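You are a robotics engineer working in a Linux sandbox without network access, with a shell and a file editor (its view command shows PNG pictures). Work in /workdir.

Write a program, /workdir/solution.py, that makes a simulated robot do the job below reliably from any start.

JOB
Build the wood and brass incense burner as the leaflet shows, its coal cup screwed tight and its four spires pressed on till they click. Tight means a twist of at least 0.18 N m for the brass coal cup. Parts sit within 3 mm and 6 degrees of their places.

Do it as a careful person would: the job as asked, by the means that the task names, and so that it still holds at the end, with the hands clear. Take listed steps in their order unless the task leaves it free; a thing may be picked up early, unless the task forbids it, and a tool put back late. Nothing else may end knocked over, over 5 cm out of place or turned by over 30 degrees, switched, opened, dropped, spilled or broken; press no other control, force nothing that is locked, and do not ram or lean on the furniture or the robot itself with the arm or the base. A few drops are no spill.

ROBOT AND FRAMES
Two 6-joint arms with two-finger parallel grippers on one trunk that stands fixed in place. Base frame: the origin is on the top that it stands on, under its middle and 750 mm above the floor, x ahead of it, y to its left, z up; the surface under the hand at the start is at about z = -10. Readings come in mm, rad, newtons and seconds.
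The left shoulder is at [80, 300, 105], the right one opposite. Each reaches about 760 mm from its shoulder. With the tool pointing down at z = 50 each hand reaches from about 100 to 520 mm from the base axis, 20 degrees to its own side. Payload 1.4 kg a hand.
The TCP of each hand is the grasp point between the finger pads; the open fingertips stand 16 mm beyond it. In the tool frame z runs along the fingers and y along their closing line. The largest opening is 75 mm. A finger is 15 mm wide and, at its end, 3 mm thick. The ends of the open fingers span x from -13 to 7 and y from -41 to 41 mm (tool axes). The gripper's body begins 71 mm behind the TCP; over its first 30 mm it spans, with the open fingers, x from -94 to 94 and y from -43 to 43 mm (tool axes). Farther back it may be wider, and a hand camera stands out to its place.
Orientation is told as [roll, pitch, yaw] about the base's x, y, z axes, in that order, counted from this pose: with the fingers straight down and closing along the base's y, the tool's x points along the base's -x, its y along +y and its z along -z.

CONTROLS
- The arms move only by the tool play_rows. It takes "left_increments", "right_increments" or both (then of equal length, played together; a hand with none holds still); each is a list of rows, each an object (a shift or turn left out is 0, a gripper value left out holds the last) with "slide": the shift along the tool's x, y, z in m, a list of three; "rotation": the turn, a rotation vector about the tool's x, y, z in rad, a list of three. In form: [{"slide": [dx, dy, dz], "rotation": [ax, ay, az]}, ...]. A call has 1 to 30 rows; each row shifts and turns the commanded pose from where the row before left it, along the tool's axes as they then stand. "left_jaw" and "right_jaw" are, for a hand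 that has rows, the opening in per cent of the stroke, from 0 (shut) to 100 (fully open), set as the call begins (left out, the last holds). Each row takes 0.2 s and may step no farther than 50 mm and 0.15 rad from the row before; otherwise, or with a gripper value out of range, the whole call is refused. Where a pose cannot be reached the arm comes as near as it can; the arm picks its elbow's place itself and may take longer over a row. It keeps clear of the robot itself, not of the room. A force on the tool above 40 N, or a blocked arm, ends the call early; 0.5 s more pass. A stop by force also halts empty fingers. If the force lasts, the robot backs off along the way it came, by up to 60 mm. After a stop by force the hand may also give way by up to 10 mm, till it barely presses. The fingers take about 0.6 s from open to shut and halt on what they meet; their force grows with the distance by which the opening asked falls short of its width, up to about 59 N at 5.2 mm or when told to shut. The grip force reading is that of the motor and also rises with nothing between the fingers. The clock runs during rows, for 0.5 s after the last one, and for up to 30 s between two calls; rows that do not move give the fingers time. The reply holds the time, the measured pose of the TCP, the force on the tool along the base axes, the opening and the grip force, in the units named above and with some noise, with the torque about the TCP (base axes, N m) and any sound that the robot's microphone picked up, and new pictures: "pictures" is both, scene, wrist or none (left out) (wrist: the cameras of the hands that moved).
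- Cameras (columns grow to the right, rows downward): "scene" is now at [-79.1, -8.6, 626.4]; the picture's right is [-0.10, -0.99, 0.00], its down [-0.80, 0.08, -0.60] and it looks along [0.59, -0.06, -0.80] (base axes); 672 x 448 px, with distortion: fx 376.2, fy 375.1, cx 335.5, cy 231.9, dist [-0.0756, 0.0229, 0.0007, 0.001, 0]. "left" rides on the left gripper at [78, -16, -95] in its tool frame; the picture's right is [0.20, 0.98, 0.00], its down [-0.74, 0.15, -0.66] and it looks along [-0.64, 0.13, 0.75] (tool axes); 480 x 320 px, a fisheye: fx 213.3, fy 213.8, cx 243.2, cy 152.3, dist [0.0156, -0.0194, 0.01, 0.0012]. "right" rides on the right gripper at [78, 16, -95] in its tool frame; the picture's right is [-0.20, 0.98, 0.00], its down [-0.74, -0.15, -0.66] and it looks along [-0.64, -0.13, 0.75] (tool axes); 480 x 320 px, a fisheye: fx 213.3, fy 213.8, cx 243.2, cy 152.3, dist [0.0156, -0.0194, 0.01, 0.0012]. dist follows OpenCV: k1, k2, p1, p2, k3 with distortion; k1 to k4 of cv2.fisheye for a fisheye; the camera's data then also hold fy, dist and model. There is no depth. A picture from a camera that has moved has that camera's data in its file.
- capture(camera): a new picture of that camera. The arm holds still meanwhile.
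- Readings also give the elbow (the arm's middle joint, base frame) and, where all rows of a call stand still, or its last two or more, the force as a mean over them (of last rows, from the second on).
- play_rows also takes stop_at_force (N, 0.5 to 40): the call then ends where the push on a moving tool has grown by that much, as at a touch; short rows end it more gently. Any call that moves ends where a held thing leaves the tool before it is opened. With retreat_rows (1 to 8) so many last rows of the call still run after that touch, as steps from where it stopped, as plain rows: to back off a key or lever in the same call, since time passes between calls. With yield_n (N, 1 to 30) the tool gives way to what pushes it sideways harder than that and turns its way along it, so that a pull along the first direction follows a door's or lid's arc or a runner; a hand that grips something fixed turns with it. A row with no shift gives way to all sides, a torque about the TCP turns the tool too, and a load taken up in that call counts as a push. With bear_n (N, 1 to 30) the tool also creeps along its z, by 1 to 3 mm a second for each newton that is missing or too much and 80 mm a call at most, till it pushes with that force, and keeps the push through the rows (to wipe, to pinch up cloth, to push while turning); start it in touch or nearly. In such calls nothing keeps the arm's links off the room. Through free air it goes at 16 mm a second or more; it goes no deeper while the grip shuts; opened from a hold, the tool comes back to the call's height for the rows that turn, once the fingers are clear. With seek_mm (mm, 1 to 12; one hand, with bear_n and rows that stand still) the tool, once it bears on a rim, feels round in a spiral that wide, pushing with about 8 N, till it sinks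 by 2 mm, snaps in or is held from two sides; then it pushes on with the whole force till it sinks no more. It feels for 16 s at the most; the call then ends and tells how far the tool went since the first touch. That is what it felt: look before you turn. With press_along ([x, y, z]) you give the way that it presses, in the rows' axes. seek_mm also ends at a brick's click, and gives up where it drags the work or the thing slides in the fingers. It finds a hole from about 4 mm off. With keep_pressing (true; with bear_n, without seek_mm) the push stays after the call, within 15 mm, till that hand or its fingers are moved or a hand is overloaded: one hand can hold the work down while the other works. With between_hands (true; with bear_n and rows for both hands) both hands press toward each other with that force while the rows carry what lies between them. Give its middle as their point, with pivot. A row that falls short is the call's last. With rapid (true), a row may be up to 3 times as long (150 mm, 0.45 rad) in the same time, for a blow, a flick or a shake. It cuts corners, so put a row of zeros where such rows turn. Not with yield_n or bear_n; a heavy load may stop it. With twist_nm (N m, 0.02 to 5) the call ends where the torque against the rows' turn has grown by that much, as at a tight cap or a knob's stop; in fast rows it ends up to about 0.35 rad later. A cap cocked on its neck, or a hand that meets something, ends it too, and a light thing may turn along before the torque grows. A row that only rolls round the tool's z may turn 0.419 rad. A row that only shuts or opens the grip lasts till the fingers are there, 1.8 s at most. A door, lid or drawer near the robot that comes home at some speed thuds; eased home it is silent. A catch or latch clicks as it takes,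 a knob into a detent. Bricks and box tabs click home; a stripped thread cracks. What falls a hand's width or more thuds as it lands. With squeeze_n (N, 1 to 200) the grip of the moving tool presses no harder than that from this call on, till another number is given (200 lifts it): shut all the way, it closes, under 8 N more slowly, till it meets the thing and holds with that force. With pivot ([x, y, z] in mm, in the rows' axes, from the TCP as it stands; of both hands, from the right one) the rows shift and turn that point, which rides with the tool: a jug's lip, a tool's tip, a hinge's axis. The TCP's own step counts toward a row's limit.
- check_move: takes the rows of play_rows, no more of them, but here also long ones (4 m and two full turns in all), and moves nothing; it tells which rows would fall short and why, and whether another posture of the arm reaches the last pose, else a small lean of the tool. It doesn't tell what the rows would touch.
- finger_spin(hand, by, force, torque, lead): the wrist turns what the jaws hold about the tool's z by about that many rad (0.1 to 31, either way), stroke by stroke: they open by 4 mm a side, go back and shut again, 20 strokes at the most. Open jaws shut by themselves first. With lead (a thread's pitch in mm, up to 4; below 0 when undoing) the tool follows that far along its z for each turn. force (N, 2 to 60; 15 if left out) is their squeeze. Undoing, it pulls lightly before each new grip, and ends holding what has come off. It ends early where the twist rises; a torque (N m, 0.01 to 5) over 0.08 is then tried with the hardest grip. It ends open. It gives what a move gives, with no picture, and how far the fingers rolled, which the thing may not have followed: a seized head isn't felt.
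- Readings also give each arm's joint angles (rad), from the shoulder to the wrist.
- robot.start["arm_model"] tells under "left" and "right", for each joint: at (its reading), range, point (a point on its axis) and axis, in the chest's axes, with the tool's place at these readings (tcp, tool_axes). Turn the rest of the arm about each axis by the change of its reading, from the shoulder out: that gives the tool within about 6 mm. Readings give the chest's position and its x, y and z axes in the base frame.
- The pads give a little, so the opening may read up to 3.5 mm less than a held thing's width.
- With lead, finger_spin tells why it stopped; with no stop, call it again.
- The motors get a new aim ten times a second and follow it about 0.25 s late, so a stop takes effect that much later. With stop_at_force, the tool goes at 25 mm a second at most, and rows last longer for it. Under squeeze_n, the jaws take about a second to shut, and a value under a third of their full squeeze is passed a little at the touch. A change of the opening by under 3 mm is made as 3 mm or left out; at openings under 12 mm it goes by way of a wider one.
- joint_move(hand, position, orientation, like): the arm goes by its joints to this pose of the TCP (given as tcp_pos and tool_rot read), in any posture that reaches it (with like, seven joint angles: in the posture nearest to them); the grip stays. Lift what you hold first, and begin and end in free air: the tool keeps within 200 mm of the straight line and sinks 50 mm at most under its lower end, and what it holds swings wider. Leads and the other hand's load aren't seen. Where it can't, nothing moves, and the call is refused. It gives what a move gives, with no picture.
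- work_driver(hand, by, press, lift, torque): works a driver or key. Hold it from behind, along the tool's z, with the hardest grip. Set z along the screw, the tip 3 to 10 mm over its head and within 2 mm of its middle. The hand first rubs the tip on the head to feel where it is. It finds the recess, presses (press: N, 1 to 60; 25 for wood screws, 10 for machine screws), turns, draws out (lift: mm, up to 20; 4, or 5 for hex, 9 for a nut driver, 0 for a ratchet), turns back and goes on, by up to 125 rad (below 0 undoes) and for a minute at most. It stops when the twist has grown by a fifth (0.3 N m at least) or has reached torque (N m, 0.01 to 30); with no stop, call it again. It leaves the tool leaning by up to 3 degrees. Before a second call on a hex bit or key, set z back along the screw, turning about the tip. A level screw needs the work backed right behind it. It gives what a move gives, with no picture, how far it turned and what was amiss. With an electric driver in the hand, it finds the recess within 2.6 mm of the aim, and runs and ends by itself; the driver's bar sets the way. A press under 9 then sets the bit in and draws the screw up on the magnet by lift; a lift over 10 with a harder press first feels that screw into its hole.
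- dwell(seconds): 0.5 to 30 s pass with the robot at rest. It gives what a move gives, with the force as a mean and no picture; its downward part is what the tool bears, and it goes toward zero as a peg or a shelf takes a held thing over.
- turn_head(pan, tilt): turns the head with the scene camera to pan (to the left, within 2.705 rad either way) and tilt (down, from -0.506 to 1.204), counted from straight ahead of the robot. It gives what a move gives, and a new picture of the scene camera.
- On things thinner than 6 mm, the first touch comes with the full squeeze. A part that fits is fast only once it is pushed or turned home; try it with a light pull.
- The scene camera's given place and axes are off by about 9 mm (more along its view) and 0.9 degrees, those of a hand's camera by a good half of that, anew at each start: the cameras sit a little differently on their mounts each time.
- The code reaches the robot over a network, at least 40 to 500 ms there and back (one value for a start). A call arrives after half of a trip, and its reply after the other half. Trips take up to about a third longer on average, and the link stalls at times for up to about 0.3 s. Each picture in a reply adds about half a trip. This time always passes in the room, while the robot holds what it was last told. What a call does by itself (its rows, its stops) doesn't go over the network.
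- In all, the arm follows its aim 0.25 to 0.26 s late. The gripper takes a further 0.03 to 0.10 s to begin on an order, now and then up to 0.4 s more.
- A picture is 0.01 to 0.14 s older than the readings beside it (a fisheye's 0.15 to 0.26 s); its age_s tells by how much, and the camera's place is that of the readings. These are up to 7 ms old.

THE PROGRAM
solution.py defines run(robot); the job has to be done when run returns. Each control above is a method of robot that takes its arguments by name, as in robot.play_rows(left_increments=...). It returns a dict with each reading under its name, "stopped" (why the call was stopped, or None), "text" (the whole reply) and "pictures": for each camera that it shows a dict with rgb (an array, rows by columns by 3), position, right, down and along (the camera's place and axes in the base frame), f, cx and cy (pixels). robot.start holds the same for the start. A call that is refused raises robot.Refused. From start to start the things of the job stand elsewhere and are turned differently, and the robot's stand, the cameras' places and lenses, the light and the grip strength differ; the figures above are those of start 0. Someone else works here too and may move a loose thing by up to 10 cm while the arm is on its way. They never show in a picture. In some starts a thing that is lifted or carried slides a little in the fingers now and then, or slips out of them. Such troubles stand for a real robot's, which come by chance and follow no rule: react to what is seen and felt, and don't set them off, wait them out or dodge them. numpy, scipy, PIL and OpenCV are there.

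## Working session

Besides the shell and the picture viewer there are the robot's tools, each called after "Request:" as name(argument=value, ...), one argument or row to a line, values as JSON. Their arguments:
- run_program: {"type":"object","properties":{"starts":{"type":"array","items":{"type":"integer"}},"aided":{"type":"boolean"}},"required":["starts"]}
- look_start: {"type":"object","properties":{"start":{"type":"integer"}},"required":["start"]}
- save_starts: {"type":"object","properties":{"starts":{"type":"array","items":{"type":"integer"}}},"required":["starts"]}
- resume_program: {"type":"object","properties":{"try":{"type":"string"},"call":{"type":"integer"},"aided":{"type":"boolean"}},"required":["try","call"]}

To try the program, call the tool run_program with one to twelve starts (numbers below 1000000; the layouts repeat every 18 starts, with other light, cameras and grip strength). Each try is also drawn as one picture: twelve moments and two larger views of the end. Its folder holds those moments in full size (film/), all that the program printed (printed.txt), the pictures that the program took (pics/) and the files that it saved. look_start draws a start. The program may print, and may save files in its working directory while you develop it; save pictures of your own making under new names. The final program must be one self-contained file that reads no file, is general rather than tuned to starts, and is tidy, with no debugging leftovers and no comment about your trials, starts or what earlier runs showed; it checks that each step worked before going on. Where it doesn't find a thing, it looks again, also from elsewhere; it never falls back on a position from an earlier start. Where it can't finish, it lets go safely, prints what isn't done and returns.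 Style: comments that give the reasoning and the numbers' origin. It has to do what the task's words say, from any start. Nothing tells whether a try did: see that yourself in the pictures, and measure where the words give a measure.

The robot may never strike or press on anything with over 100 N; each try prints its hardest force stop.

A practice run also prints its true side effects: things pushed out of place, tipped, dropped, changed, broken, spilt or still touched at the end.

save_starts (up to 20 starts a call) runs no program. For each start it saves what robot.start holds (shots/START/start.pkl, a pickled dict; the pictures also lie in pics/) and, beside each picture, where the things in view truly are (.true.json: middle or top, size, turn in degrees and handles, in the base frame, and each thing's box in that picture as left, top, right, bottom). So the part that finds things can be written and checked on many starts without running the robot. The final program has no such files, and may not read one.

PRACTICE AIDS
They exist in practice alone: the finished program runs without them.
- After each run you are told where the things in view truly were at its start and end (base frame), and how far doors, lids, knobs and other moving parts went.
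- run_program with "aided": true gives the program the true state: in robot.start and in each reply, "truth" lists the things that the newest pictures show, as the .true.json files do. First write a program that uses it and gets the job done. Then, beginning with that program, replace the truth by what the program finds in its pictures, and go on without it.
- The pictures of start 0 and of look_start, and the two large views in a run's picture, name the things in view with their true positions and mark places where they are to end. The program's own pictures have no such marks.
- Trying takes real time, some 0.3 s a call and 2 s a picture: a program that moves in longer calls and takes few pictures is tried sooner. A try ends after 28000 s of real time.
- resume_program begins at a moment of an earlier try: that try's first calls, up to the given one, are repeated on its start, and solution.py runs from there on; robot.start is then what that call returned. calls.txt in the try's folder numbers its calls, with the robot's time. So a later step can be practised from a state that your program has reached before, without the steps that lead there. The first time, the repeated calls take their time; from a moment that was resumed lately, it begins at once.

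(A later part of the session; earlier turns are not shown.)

```bash
cd /workdir && ls && wc -l src/*.py && cat src/l_job.py
```

```text
__pycache__
dev
pics
runs
shots
solution.py
src
start0
v
   122 src/a_geometry.py
   199 src/b_shapes.py
   135 src/c_parts.py
   251 src/d_vision.py
   157 src/e_arm.py
   203 src/f_belief.py
   145 src/g_hand.py
   234 src/h_world.py
   157 src/i_search.py
   172 src/j_plan.py
   131 src/k_survey.py
   417 src/l_job.py
  2323 total
# --------------------------------------------------------------------------------------
# The job.
# --------------------------------------------------------------------------------------

# Where a part is tried in turn, in mm along and across the camera's view, if it does not go
# in. The fits forgive 1.5 mm or more, and distance is what a picture tells least well.
PECKS = [(0, 0), (0, 0), (2, 0), (-2, 0), (0, 2), (0, -2), (4, 0), (-4, 0)]
# The mean of three twist readings, in N mm, at which the cup is tight. Friction alone reads up
# to 150, which leaves twice the 180 that are asked; the thread bears 850 and more.
TIGHT = 500


class Job(Survey):

    def take(self, way):
        """Close a hand on a thing in the way that was planned, looking as it comes nearer."""
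        hand, thing = way.hand, way.thing
        if norm(way.end[:3, 3] - thing.pose[:3, 3]) > 1:
            thing.restate(thing.kind.reversal)
        hold = inverse(thing.pose) @ way.tool
        self.travel(hand, hand.posture(backed(way.tool, 50)), wide(thing.kind, hold))
        for distance in (20, 0, None):
            # Brass may melt into what it mirrors. In a seat, or this near, it is felt for.
            if not any(map(thing.rides_on, self.look(hand, self.around(thing.middle, 110)))) and distance is not None:
                self.miss(thing)
            tool = thing.pose @ hold
            if (np.isinf(takings(self, hand, thing, hold, tool[None], 0)[0])
                    or norm(motion(way.tool, tool)[3:]) > 35 * DEG):
                raise Mishap(f'the {thing.kind.name} needs another grip')
            if distance is not None:
                hand.nudge(backed(tool, distance), still=1)
        thing.upset = True
        hand.reach(tool, hand.tip(), (1.2, 1.2, 2))
        self.grasp(hand, thing)

    def miss(self, thing):
        """A close look has not shown a thing. From afar, cup and dome may have been mixed up."""
        if thing.kind is CUP and thing.parent is self.table:
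            self.all(DOME)[0].lose()
        thing.misses.append(thing.middle)
        thing.lose()
        raise Mishap(f'the {thing.kind.name} is not where it was')

    def grasp(self, hand, thing):
        kind = thing.kind
        hand.move(opening=0, still=7)
        if not hand.holds(thing):
            if hand.opening < 5:
                self.miss(thing)
            raise Mishap(f'the fingers closed to {hand.opening} mm on the {kind.name}')
        hand.held, hand.origin = thing, Goal(kind, thing.parent, [thing.local])
        thing.attach(hand.tool)
        # Closing pushes a thing a little; later it may slide or swivel between the pads.
        thing.loosen(hand.slip([0.3, 2, 0.3], [2, 0.6, 2]))
        thing.slack = hand.slip([4, 0.4, 4], [1.5, 10, 1.5])
        # Pads that close on the sides of a round thing bring its axis midway between them.
        if kind is not HEAD and kind.span(inverse(thing.local)) == kind.width:
            self.belief.tie(hand.tool, thing, lambda held: np.array(
                [apply(held, UP * kind.hold)[1] / 0.3, held[1, 2] / (0.7 * DEG)]))

    def lift(self, hand, goal):
        """Raise the held thing straight up, till it is off any peg of its goal."""
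        places = (goal.base.sees(hand.held) - goal.seats)[:, :3, 3]
        rises = [goal.travel + 12 - z for *aside, z in places if norm(aside) < 12]
        for left in np.arange(max(rises, default=25), 0, -30):
            higher = shifted(hand.tool.pose, min(left, 30) * UP)
            if (not rises and hand.origin.base is self.table
                    and hand.leeway(hand.posture(higher), hand.opening) < 5):
                higher = max(higher, backed(hand.tool.pose, 35),  # under a shoulder, back out
                             key=lambda tool: hand.leeway(hand.posture(tool), hand.opening))
            hand.nudge(higher, step=5, still=1)
        self.check_hold(hand)

    def check_hold(self, hand, others=()):
        """Look at the held thing, and at others with it. Returns those seen."""
        thing = hand.held
        if not hand.holds(thing):
            raise Mishap(f'the {thing.kind.name} has slipped')
        thing.loosen(hand.slip([0.12, 0.02, 0.2], [0.1, 0.5, 0.1]))
        return self.look(hand, [*others, thing])

    def place(self, hand, goal):
        """Carry the held thing to its best seat and let it down into it."""
        thing, base = hand.held, goal.base
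        costs = puttings(self, hand, thing, inverse(thing.local), goal, 0)
        if np.isinf(costs.min()):
            raise Mishap(f'the {thing.kind.name} cannot reach its place as it is held')
        seat = goal.seats[costs.argmin()]
        others = [other for other in self.around((base.pose @ seat)[:3, 3], 90) if other is not thing]

        def tool(aim, height):
            return base.pose @ shifted(aim, height * UP) @ inverse(thing.local)

        def height():
            return (base.sees(thing) - seat)[2, 3]

        self.travel(hand, hand.posture(tool(seat, goal.travel + 15)))
        # The scene camera adds the distances that the hand's camera cannot tell well.
        seen = self.check_hold(hand, others) + self.look(None, others + [thing])
        foot, = self.all(FOOT)
        if base is not self.table and not any(  # the cup does not tell how the burner is turned
                other.rides_on(foot) and other.kind is not CUP for other in seen):
            self.miss(foot)
        hand.reach(tool(seat, goal.travel + 8), hand.tip(), (1.5, 1.5, 2.5))
        self.check_hold(hand, others)
        # A thing is in once it is nearer to its seat than to the lowest rim that could stop it.
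        rim, rims = goal.travel, [goal.travel] + [TENON] * (thing.kind is HEAD)
        sunk = (min(rim, TENON) + THREAD * (thing.kind is CUP)) / 2 + 0.5
        for along, across in PECKS:
            if rim < goal.travel:  # the head is on the rod, and only its turn can be wrong
                aim = spun(seat, (along + across / 2) * 1.5 * DEG)
            else:
                view = seat[:3, 3] - base.sees(hand.camera)[:3, 3]
                aim = shifted(seat, turn(Z, bearing(view)) @ [along, across, 0])
            hand.reach(tool(aim, rim + 4), hand.tip(), (0.6, 0.6, 2))
            self.lower(hand, goal, aim)
            if height() > sunk - 2:
                thing.loosen(hand.slip([0.1, 0, 0.4], [0.15, 1.4, 0.15]))  # a knock swivels it
                self.check_hold(hand, others)
            if base is self.table:
                return
            if height() < -5 and not self.clicked():  # there is nothing under it
                self.miss(foot)
            if height() < sunk:  # that it went in tells its place better than the pictures do
                self.belief.tie(base, thing, lambda held: (held - seat)[:2, 3] / 0.8)
                if thing.kind is PILLAR:
                    self.straighten(hand, base, seat, others)
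                return
            # That it stands on a rim tells its height, and so its distance from the camera.
            rim = min(rims, key=lambda level: abs(level - height()))
            if abs(rim - height()) < 5:
                self.belief.tie(base, thing, lambda held: ((held - seat)[2:3, 3] - rim) / 0.6)
            hand.exert(shifted(hand.tool.pose, 4 * UP), hand.tip(), 0)
        raise Mishap(f'the {thing.kind.name} does not go into its place')

    def lower(self, hand, goal, aim):
        """Let the held thing down till it bears with 3 N, too little to move or tip anything."""
        thing = hand.held
        floor = 1.5 if thing.kind is PILLAR and goal.base is not self.table else -6
        for _ in range(40):
            *aside, height = (goal.base.sees(thing) - aim)[:3, 3]
            if -hand.push()[Z] > 3 or height < floor:
                break
            guided = height < goal.travel - 3  # once it is in, its hole knows best where it belongs
            step = np.clip(height - 4 - TENON * (thing.kind is HEAD), 3, 15) if guided else 2.5
            place = [*np.multiply(aside, 0.6 * guided), height - step]
            hand.nudge(goal.base.pose @ shifted(aim, place) @ inverse(thing.local), step / 3 + 0.3,
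                       ease=0.5 * (guided or -hand.push()[Z] > 2))

    def straighten(self, hand, base, seat, others):
        """Stand the held pillar upright. At 1.5 degrees it jams in its socket, and would jump
        out when let go."""
        pillar = hand.held
        slack, pillar.slack = pillar.slack, 0 * pillar.slack
        for _ in range(3):
            # With its end known to be in the socket, the pictures tell its lean by its top.
            pillar.loosen(hand.slip([0.1, 0, 0.4], [0.15, 1.4, 0.15]))
            base.loosen(base.level(0.3, 0.2))  # a push of 1.5 N slides the foot
            hand.linkage.loosen(hand.linkage.slack / 40)
            self.belief.tie(base, pillar, lambda held: (held - seat)[:2, 3] / 0.3)
            self.check_hold(hand, others)
            off = inverse(seat) @ base.sees(pillar)
            if lean(off) < 0.5 * DEG:
                break
            upright = base.pose @ spun(seat, bearing(off[:3, 0])) @ pose(max(off[2, 3], 1.5) * UP)
            hand.reach(upright @ inverse(pillar.local), 5 * UP, (0.4, 0.4, 2.5))
        pillar.slack = slack

    def release(self, hand, parent):
        """Leave the held thing on what it now stands on. Tells whether it is then seen there."""
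        thing, hand.held = hand.held, None
        thing.attach(parent)
        thing.loosen(variances(1, 1.5))
        thing.slack = variances(4, 6) + thing.level(10, 8) * (parent is self.table)
        return self.let_go(hand, thing)

    def let_go(self, hand, thing):
        """Ease off, open the fingers and draw back. Tells whether the thing is then seen."""
        if norm(hand.push()[:3]) > 2.5:
            hand.exert(hand.tool.pose, hand.tip(), 0.5)
        hand.move(opening=wide(thing.kind, thing.sees(hand.tool)), still=3)
        hand.nudge(backed(hand.tool.pose, 45), still=1)
        near = self.around(thing.middle, 90)
        return thing in self.look(hand, near) or thing in self.look(None, near)

    def screw(self, hand, cup, hold):
        """Turn the cup down its thread, stroke by stroke, till it is tight."""
        head, foot, seat = cup.parent, cup.parent.parent, cup.local
        point, angle, twists = inverse(hold)[:3, 3], 0, [0, 0, 0]
        height = np.clip(apply(cup.sees(hand.tool), point)[2], 0, THREAD)

        def tool(angles):
            return spun(head.pose @ seat, angles) @ pose(max(height, 0) * UP) @ hold

        # A stroke goes as far as the arm can well go round the cup, half a turn at most.
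        angles = np.arange(-18, 19) * 10 * DEG
        costs = awkwardness(self, hand, [tool(angles), shifted(tool(angles), 8 * UP)], cup, caution=0)
        runs = ndimage.label((costs < max(2.5, costs[18] + 1)) | (angles == 0))[0]
        low, high = angles[runs == runs[18]][[0, -1]]
        high = min(high, low + np.pi)
        for _ in range(int((THREAD / PITCH + 3) * 2 * np.pi / max(high - low, 0.5))):
            hand.move(opening=0, still=5)
            while angle > low + 2 * DEG and np.mean(twists) < TIGHT:
                step = min((5 if max(twists) > 150 else 18) * DEG, angle - low)
                angle, height = angle - step, height - PITCH * step / (2 * np.pi)
                # The foot stays put against 23 N mm for each newton of its weight and the push.
                hand.exert(tool(angle), point, np.clip(6 + max(twists) / 22, 10, 26))
                twists = twists[1:] + [hand.load[5]]
            # The wrist is unwound. To go back any farther would loosen the cup again.
            hand.exert(tool(angle + np.mean(twists) / STIFFNESS[5]), point, 0)
            if np.mean(twists) >= TIGHT:
                if height > 1.5:
                    raise Mishap('the coal cup jams before it is down')
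                return
            hand.move(opening=75, still=1)
            back = np.linspace(angle, high, int((high - angle) / 0.13) + 2)
            hand.move(hand.chain(hand.posture(tool(back)))[-1], still=1)
            foot.loosen(foot.level(1, 1.5))  # the burner creeps a little with each stroke
            if not (self.look(hand, [head, foot]) or self.look(None, [foot, head])):
                self.miss(foot)
            angle = high
            hand.reach(tool(angle), point, (1.5, 1.5, 2.5))
        raise Mishap('the coal cup does not come tight')

    def press(self, hand, spire, hold):
        """Press the spire down its pin, harder and harder, till it clicks. The pads slide on it
        from about 20 N on, so it is turned to and fro, which takes the friction off its hole."""
        point = inverse(hold)[:3, 3]
        for force, angle in zip((4, 8, *range(12, 31, 2)), itertools.cycle((3 * DEG, -3 * DEG))):
            hand.exert(spun(spire.pose, angle) @ hold, point, force)
            if self.clicked():
                break
        hand.exert(spire.pose @ hold, point, 2)
        if not self.clicked():
            raise Mishap('the spire does not click')

    def clicked(self):
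        return 'snap' in self.heard or 'click' in self.heard

    def fasten(self, hand):
        """Screw or press on the held thing. It is let go whatever happens, for a pull on it
        might lift the whole burner."""
        (head,), (foot,), thing, hand.held = self.all(HEAD), self.all(FOOT), hand.held, None
        hold, place = thing.sees(hand.tool), head.sees(thing)
        seat = min(SEATS[thing.kind][1], key=lambda seat: norm((place - seat)[:3, 3]))
        self.seat(thing, head, spun(seat, bearing(place[:3, 0])))
        thing.slack *= 0
        try:
            (self.screw if thing.kind is CUP else self.press)(hand, thing, hold)
            thing.fitted = True
        finally:
            thing.fitted |= thing.kind is SPIRE and self.clicked()
            foot.loosen(foot.level(2, 2.5) if thing.kind is CUP else foot.level(0.5, 0.5))
            self.let_go(hand, thing)

    def pin_for(self, spire, head, pins):
        """Where a spire that stands loosely on a pin is to be pressed on. Upright, it can reach
        any pin, so it leaves its own to the lying ones if they could hardly reach another."""
        pins = sorted(pins, key=lambda pin: norm((head.sees(spire) - pin)[:3, 3]))
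        lying = [other for other in self.all(SPIRE) if other.parent is self.table]
        spire.parent = None  # it is out of the way by then
        gains = [min([8] + [direct_way(self, other, Goal(SPIRE, head, [pin])).cost
                            for other in lying]) for pin in pins]
        spire.parent = head
        costs = [direct_way(self, spire, Goal(SPIRE, head, [pin])).cost for pin in pins]
        return pins[np.argmax(gains - 0.3 * np.array(costs) + 1.5 * np.eye(len(pins))[0])]

    def advance(self, kind):
        """Make the next move with the parts of one kind: into a seat, or else to a better spot."""
        (base,), seats = self.all(SEATS[kind][0]), SEATS[kind][1]
        left = [thing for thing in self.all(kind) if not thing.fitted]
        hand = next((hand for hand in self.hands if hand.held), None)
        left = [hand.held] if hand else [thing for thing in left if thing.parent is base][:1] or left
        seats = self.vacant(left[0], base, seats)
        if kind is PILLAR:  # the far sockets first, while nothing stands before them
            seats = [max(seats, key=lambda seat: norm((base.pose @ seat)[:2, 3]))]
        elif kind is SPIRE and left[0].parent is base:
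            seats = [self.pin_for(left[0], base, seats)]
        goal = Goal(kind, base, seats)
        if not hand:
            self.heard = ''
            if kind in (CUP, SPIRE) and self.sits(left[0], base, seats[0], THREAD + 2):
                way = direct_way(self, left[0], goal)
                if not way.hand:
                    left[0].lose()
                    raise Mishap(f'no hand can reach the {kind.name}')
                self.take(way)
                return self.fasten(way.hand)
            # Dark wood on dark wood may fool the eye, so a pillar is always put in by hand.
            if kind in (SPINDLE, HEAD, DOME) and self.settled(left[0]):
                return
            way = plan(self, left, goal)
            self.take(way)
            hand = way.hand
            self.lift(hand, goal)
            goal = way.goal
        elif self.setbacks % 2 == 0:  # this grip has failed twice, so it is changed
            goal = self.refuge(hand)
        thing = hand.held
        self.place(hand, goal)
        if goal.base is base and kind in (CUP, SPIRE):
            # A level wrist or a straight arm is too soft to press with, so it is taken anew.
            if self.clicked() or lean(hand.tool.pose) > 128 * DEG and hand.linkage.angles[2] > 0.7:
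                self.fasten(hand)
            else:
                self.release(hand, base)
        elif not self.release(hand, goal.base):
            self.miss(thing)
        elif goal.base is base and not self.settled(thing):
            raise Mishap(f'the {kind.name} does not sit right')

    def settled(self, thing):
        """Count a thing that needs no fastening as fitted if it sits in one of its seats."""
        kind, seats = SEATS[thing.kind]
        thing.fitted = any(self.sits(thing, *self.all(kind), seat, 2) for seat in seats)
        return thing.fitted

    def inspect(self):
        """Make sure that the pillars still stand, for one that jumps out may take others along."""
        foot, = self.all(FOOT)
        verdicts = {thing: 0 for thing in self.stock if thing is foot or thing.fitted}
        for hand in self.close_views(foot):
            for thing, quality in self.see_all(*self.picture(hand), verdicts).items():
                if quality is not None:
                    verdicts[thing] += 1 if quality else -1
                    if quality > SURE:
                        del verdicts[thing]
            if not verdicts:
                return
        for thing, verdict in verdicts.items():
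            if foot.known and verdict < 0:
                thing.lose()

    def sits(self, thing, base, seat, height):
        """Whether a thing is in a seat, with some margin to the 3 mm and 6 degrees allowed."""
        off = inverse(seat) @ base.sees(thing)
        return (thing.parent is base and norm(off[:2, 3]) < 2.5 and off[2, 3] < height
                and lean(off) < 4.5 * DEG)

    def refuge(self, hand):
        """Where to set the held thing down: back in the seat it came from, or on the table."""
        thing, goals = hand.held, []
        spots = list(free_spots(self, thing))
        if spots:  # if it has slid up between the fingers, these meet the table first
            goals = [Goal(thing.kind, self.table, shifted(np.array(spots), drop * UP))
                     for drop in (0, 5, 12)]
        goals.insert(2 * (hand.origin.base is self.table), hand.origin)
        return min(goals, key=lambda goal: np.isinf(
            puttings(self, hand, thing, inverse(thing.local), goal, 0).min()))

    def disengage(self):
        """After a mishap, get the hands free of whatever they are at."""
        for hand in self.hands:
            hand.linkage.loosen(hand.linkage.slack)  # a wrong fit may have misled it
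            thing = hand.held
            if thing and thing.kind is SPIRE and self.clicked():
                self.fasten(hand)
            elif thing and hand.holds(thing):
                kind, seats = SEATS[thing.kind]
                self.lift(hand, Goal(thing.kind, self.all(kind)[0], seats))
            elif not hand.parked():
                if thing:
                    thing.lose()
                hand.held = None
                hand.play(opening=hand.opening + 18, still=5)  # what has fallen comes to rest
                if self.clearance(hand, hand.linkage.angles, hand.opening) < 15:
                    hand.nudge(backed(hand.tool.pose, 40), still=1)

    def left(self):
        """The parts that are not yet fitted, in the leaflet's order."""
        return [thing for kind in SEATS for thing in self.all(kind) if not thing.fitted]

    def build(self):
        self.take_stock()
        for _ in range(80):  # about 16 moves are needed if all goes well
            left = self.left()
            if not left:
                return
            if self.setbacks > 10:
                break
            try:
                if left[0].kind in (PILLAR, HEAD) and not any(hand.held for hand in self.hands):
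                    self.find(*self.all(FOOT))
                    self.inspect()
                for thing in self.all(FOOT) + self.left():  # the later ones so as not to hit them
                    self.find(thing)
                self.advance(self.left()[0].kind)
            except Mishap as mishap:
                print(f'Taking it up anew: {mishap}.')
                self.setbacks += 1
                with contextlib.suppress(Mishap):
                    self.disengage()
            if len(self.left()) < len(left):
                self.setbacks = 0
        raise Failure('too many moves have failed')

    def withdraw(self):
        """Set down what is still held, and take the hands away."""
        for hand in self.hands:
            with contextlib.suppress(Mishap):
                if hand.held:
                    goal = self.refuge(hand)
                    self.place(hand, goal)
                    self.release(hand, goal.base)
            with contextlib.suppress(Mishap):
                self.park(hand)


def run(robot):
    job = Job(robot)
    try:
        job.build()
        print('The incense burner is built.')
    except Failure as failure:
        left = [thing.kind.name for thing in job.left()]
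        print(f'Giving up: {failure}. Not fitted: {", ".join(left)}.')
    job.withdraw()
```

```bash
cd /workdir && cat src/g_hand.py && cat dev/sm.sh dev/sx.sh dev/lg.sh dev/rs.sh dev/mk.sh
```

```text
# --------------------------------------------------------------------------------------
# The hands, in true poses.
# --------------------------------------------------------------------------------------

# Balls that cover an arm, from its pictures: the link (6 is the tool), the place, the radius.
ARM_BALLS = ([(1, (0, y, z), 48) for y, z in ((0, 130), (0, 175), (0, 220), (20, 264), (-20, 264))]
             + [(2, (x, 0, 60), 44) for x in (50, 100, 150, 200, 245)]
             + [(3, (0, 0, -74), 42), (3, (55, 0, -65), 44), (6, (-44, 0, -125), 40)]
             + [(6, (x, y, -82), 22) for x in (-78, -55, -33, -10) for y in (-22, 0, 22)])
# The robot's own fixed parts, fitted to where check_move draws the line: the camera's pole,
# and the arms' shoulders on their plates.
FIXTURES = ([Body(FINGER, [(0, 0), (53, 0), (53, 58), (34, 62), (34, 102), (20, 110), (20, 250),
                           (0, 250)]),
             Body(FINGER, [(0, 0), (60, 0), (60, 450), (0, 450)], at=(-45, 0, 250))]
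            + [Body(FINGER, [(0, 0), (55, 0), (68, 25), (68, 60), (55, 95), (25, 120), (0, 120)],
                    at=(60, y, 60)) for y in (300, -300)]
            + [Body(FINGER, [(0, 0), (39, 0), (39, 66), (0, 66)], True, (60, y + aside, 0))
               for y in (300, -300) for aside in (-66, 0, 66)])
PARKED = np.array([0, -0.7, 1.8, 0.4, 0, 0])  # reared up, out of the scene camera's view


@functools.lru_cache(None)
def finger_balls(opening):
    """Rows of x, y, z and radius for balls that fill both fingers."""
    sections, balls = np.array(FINGER_SECTIONS)[::-1], []
    for z in (14, 8, 1, -7, -17, -29, -43, -59):
        rear, front, inner, outer = (np.interp(z, sections[:, 0], column) for column in sections.T[1:])
        radius = (outer - inner) / 2 + 0.5
        count = int((front - rear) / max(2 * radius, 6)) + 1
        balls += [(x, side * (opening + inner + outer) / 2, z, radius) for side in (1, -1)
                  for x in np.linspace(rear + radius, front - radius, count)]
    roots = [(x, side * (opening / 2 + 20), -63, 10) for x in (-86, 0) for side in (1, -1)]
    return np.array(balls + roots)


class Hand(Arm):
    """An arm with its gripper and its camera, moved by where they are believed to be."""

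    def __init__(self, link, belief, name, side):
        super().__init__(link, name, side)
        self.linkage = Linkage(belief, self)
        self.tool = Frame(belief, self.linkage, pose(), variances(2, 0.7))
        mount = inverse(self.read) @ View(link.reply['pictures'][name]).given
        self.camera = Frame(belief, self.tool, mount, variances([3.5, 3.5, 7], 0.4))
        root = np.array([0, 0, -95])  # where the camera's bracket leaves the gripper
        self.cover = ARM_BALLS + [(6, root + share * (apply(mount, -12 * UP) - root), radius)
                                  for share, radius in ((0.3, 14), (0.6, 14), (1, 21))]
        self.held = self.origin = None  # the thing in it, and where that was taken from

    def parked(self):
        return norm(self.solve(self.command) - PARKED) < 0.15

    def holds(self, thing):
        """Whether the opening suits a thing; the pads give by up to 3.5 mm."""
        return -5 < self.opening - thing.kind.span(thing.sees(self.tool)) < 3

    def posture(self, tools):
        """The joint readings that put the tool at these true poses."""
        ends = inverse(self.linkage.parent.pose) @ tools @ inverse(self.tool.local)
        angles = self.solve(shifted(ends, self.base))
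        return angles - self.linkage.bend(angles)

    def balls(self, postures, opening=None, skin=None):
        """Middles and radii of balls that cover the arm, and if asked its fingers and load."""
        stand = self.linkage.parent.pose @ pose(-self.base)
        links = [stand @ link for link in self.chain(postures + self.linkage.bend(postures))]
        links[6] = links[6] @ self.tool.local
        middles = [apply(links[link], [place]) for link, place, _ in self.cover]
        radii = [radius for *_, radius in self.cover]
        if opening is not None:
            middles.append(apply(links[6], finger_balls(round(opening))[:, :3]))
            radii += list(finger_balls(round(opening))[:, 3])
        if skin is not None:
            middles.append(apply(links[6], skin))
            radii += [3] * len(skin)
        return np.concatenate(middles, -2), np.array(radii)

    def leeway(self, postures, opening):
        """How much nearer to its own body the robot would let the gripper come, to 8 mm."""
        *links, tool = self.chain(postures)
        balls = np.vstack([finger_balls(round(opening))]
                          + [[*place, radius] for link, place, radius in self.cover if link == 6])
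        middles = apply(tool, balls[:, :3])
        gaps = np.min([body.distance(middles) for body in FIXTURES], 0) - balls[:, 3]
        camera = apply(inverse(links[1]) @ tool, balls[-1, :3])  # as seen from the upper arm
        return np.minimum(gaps.min(-1), norm(np.minimum(camera, [np.inf, np.inf, 0])) - 52) - 5

    def nudge(self, tool, step=8, ease=0, **options):
        """Move the command by as much as the tool is off a pose, and ease a share of any
        sideways push."""
        angles = (self.solve(self.command) + self.posture(tool) - self.solve(self.read)
                  - ease * self.give(self.tip())[:, :2] @ self.push()[:2])
        self.move(self.line(angles, step, 0.1), **options)

    def tip(self):
        """The held thing's lower end, or else the fingertips, in the tool's frame."""
        return self.held.local[:3, 3] if self.held else 8 * UP

    def slip(self, shifts, degrees):
        """The covariance of the held thing's moving between the pads, by the tool's axes."""
        return restated(variances(shifts, degrees), inverse(self.held.local) @ pose(8 * UP))

    def burden(self):
        """The joints' lag under the weight of the held thing."""
        if not self.held:
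            return 0
        kind = self.held.kind
        return self.give(apply(self.held.local, kind.body.middle))[:, Z] * kind.weight

    def push(self):
        """The force and torque that the tip exerts.

        The joints' lag tells this better than the force reading. Friction blurs it by 0.3
        degrees and the command by 0.7 mm, so the likeliest push is taken, not the exact one."""
        give = self.give(self.tip())
        likely = np.diag([4.0, 4, 15, 100, 100, 300]) ** 2
        blur = inverse(self.jacobian(self.solve(self.read)))[:, :3] * (3 if self.adrift else 0.7)
        spread = give @ likely @ give.T + blur @ blur.T + np.eye(6) * (0.3 * DEG) ** 2
        push = likely @ give.T @ inverse(spread) @ (self.lag() - self.burden())
        # A joint at its stop hides its share, but the upward reading is never 5 N too high.
        push[Z] = min(push[Z], 5 - self.load[Z])
        return push

    def reach(self, tool, point, within=(0.6, 0.6, 1)):
        """Bring a point of the tool to its place, though the joints stick and slip."""
        for _ in range(8):
            miss = apply(tool, point) - apply(self.tool.pose, point)
            if -self.push()[Z] > 2.5 and -4 < miss[Z] < 0:  # it drags on something, so stay above that
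                tool = shifted(tool, (0.7 - miss[Z]) * UP)
                self.exert(tool, point, 0)
            elif norm(miss / within) < 1:
                break
            elif norm(self.push()[:3]) > 7:
                raise Mishap(f'the {self.name} hand met something on its way')
            else:
                self.nudge(tool)

    def exert(self, tool, point, force):
        """Take a pose in which a point of the tool presses down with a force.

        A command that merely went deeper would make the soft wrist push sideways too."""
        angles = self.posture(tool)
        self.move(self.line(angles - force * self.give(point, angles)[:, Z], 5, 0.13))


#!/bin/bash
# summary of runs: sm.sh 026
cd /workdir
for d in runs/$1*; do echo "== $d"; python3 - $d <<'PY'
import sys,re
o=[]
for l in open(sys.argv[1]+'/log.txt'):
    w=l.split()+["",""]
    if w[2]=='plan': o.append(f'|{w[0]} {w[3][:3]}{w[3][5:]} {w[4][0]}{w[5][:3]}'+('' if w[6]=='None' else 'T'))
    elif w[2]=='grasp': o.append(f't{float(w[6]):.0f}')
    elif w[2]=='lowered': o.append('h'+re.findall(r'-?[\d.]+',l.split('off')[1])[2])
    elif w[2] in('MISHAP','FAILURE'): o.append(f'\n  **{w[0]} '+' '.join(w[3:])[:110]+'**')
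    elif w[2]=='!!': o.append('!'+re.sub(r"[{}']|heard': ",'',' '.join(w[3:]))[:25])
    elif w[2]=='upright?': o.append('u'+re.search(r'\] ([\d.]+) sd',l)[1][:3]+'/'+''.join(re.findall(r', (\d+)',l.split('true')[1])))
    elif w[2]=='hover': o.append('H')
    elif w[2]=='END': o.append(l.strip())
print(*o)
PY
done
#!/bin/bash
# only the unusual moves of runs
cd /workdir; dev/sm.sh $1 | python3 -c "
import sys,re
for r in sys.stdin.read().split('== runs/')[1:]:
    n,b=r.split('\n',1);b=re.sub(r'\s+',' ',b);b=re.sub(r'!(left|right) hand out of reach, a?','!',b).replace(' the ',' ')
    o=[]
    for m in b.split('|')[1:]:
        u=[float(x) for x in re.findall(r' u([\d.]+)/',m)]
        if '**' in m or len(re.findall(r' h-?\d',m))>1 or len(u)>2 or u and max(u)>1.3: o.append(re.sub(r'; the commanded[^*]*|\d+ \d+s END.*','',m).strip())
    print(n[9:],'|'.join(o)[:${2:-900}])
"
#!/bin/bash
# short log: lg.sh run from to
cd /workdir; awk -v a=${2:-0} -v b=${3:-99999} '$1>=a && $1<=b' runs/$1*/log.txt | grep -v -E "${4:-^[0-9]+ [0-9]+s (n|x|reach|left|right) }" | cut -c1-${5:-190}
#!/bin/bash
# rs.sh run call: build solution.py for resuming
cd /workdir; d=$(basename runs/$1*); cat src/*.py dev/wrap.py $3 | sed "s#runs/CK#runs/$d/ck_$2.pkl#" > solution.py; python3 -m py_compile solution.py; ls runs/$d/ck_$2.pkl
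#!/bin/bash
cd /workdir; cat src/*.py dev/wrap.py $1 > solution.py; python3 -m py_compile solution.py
```

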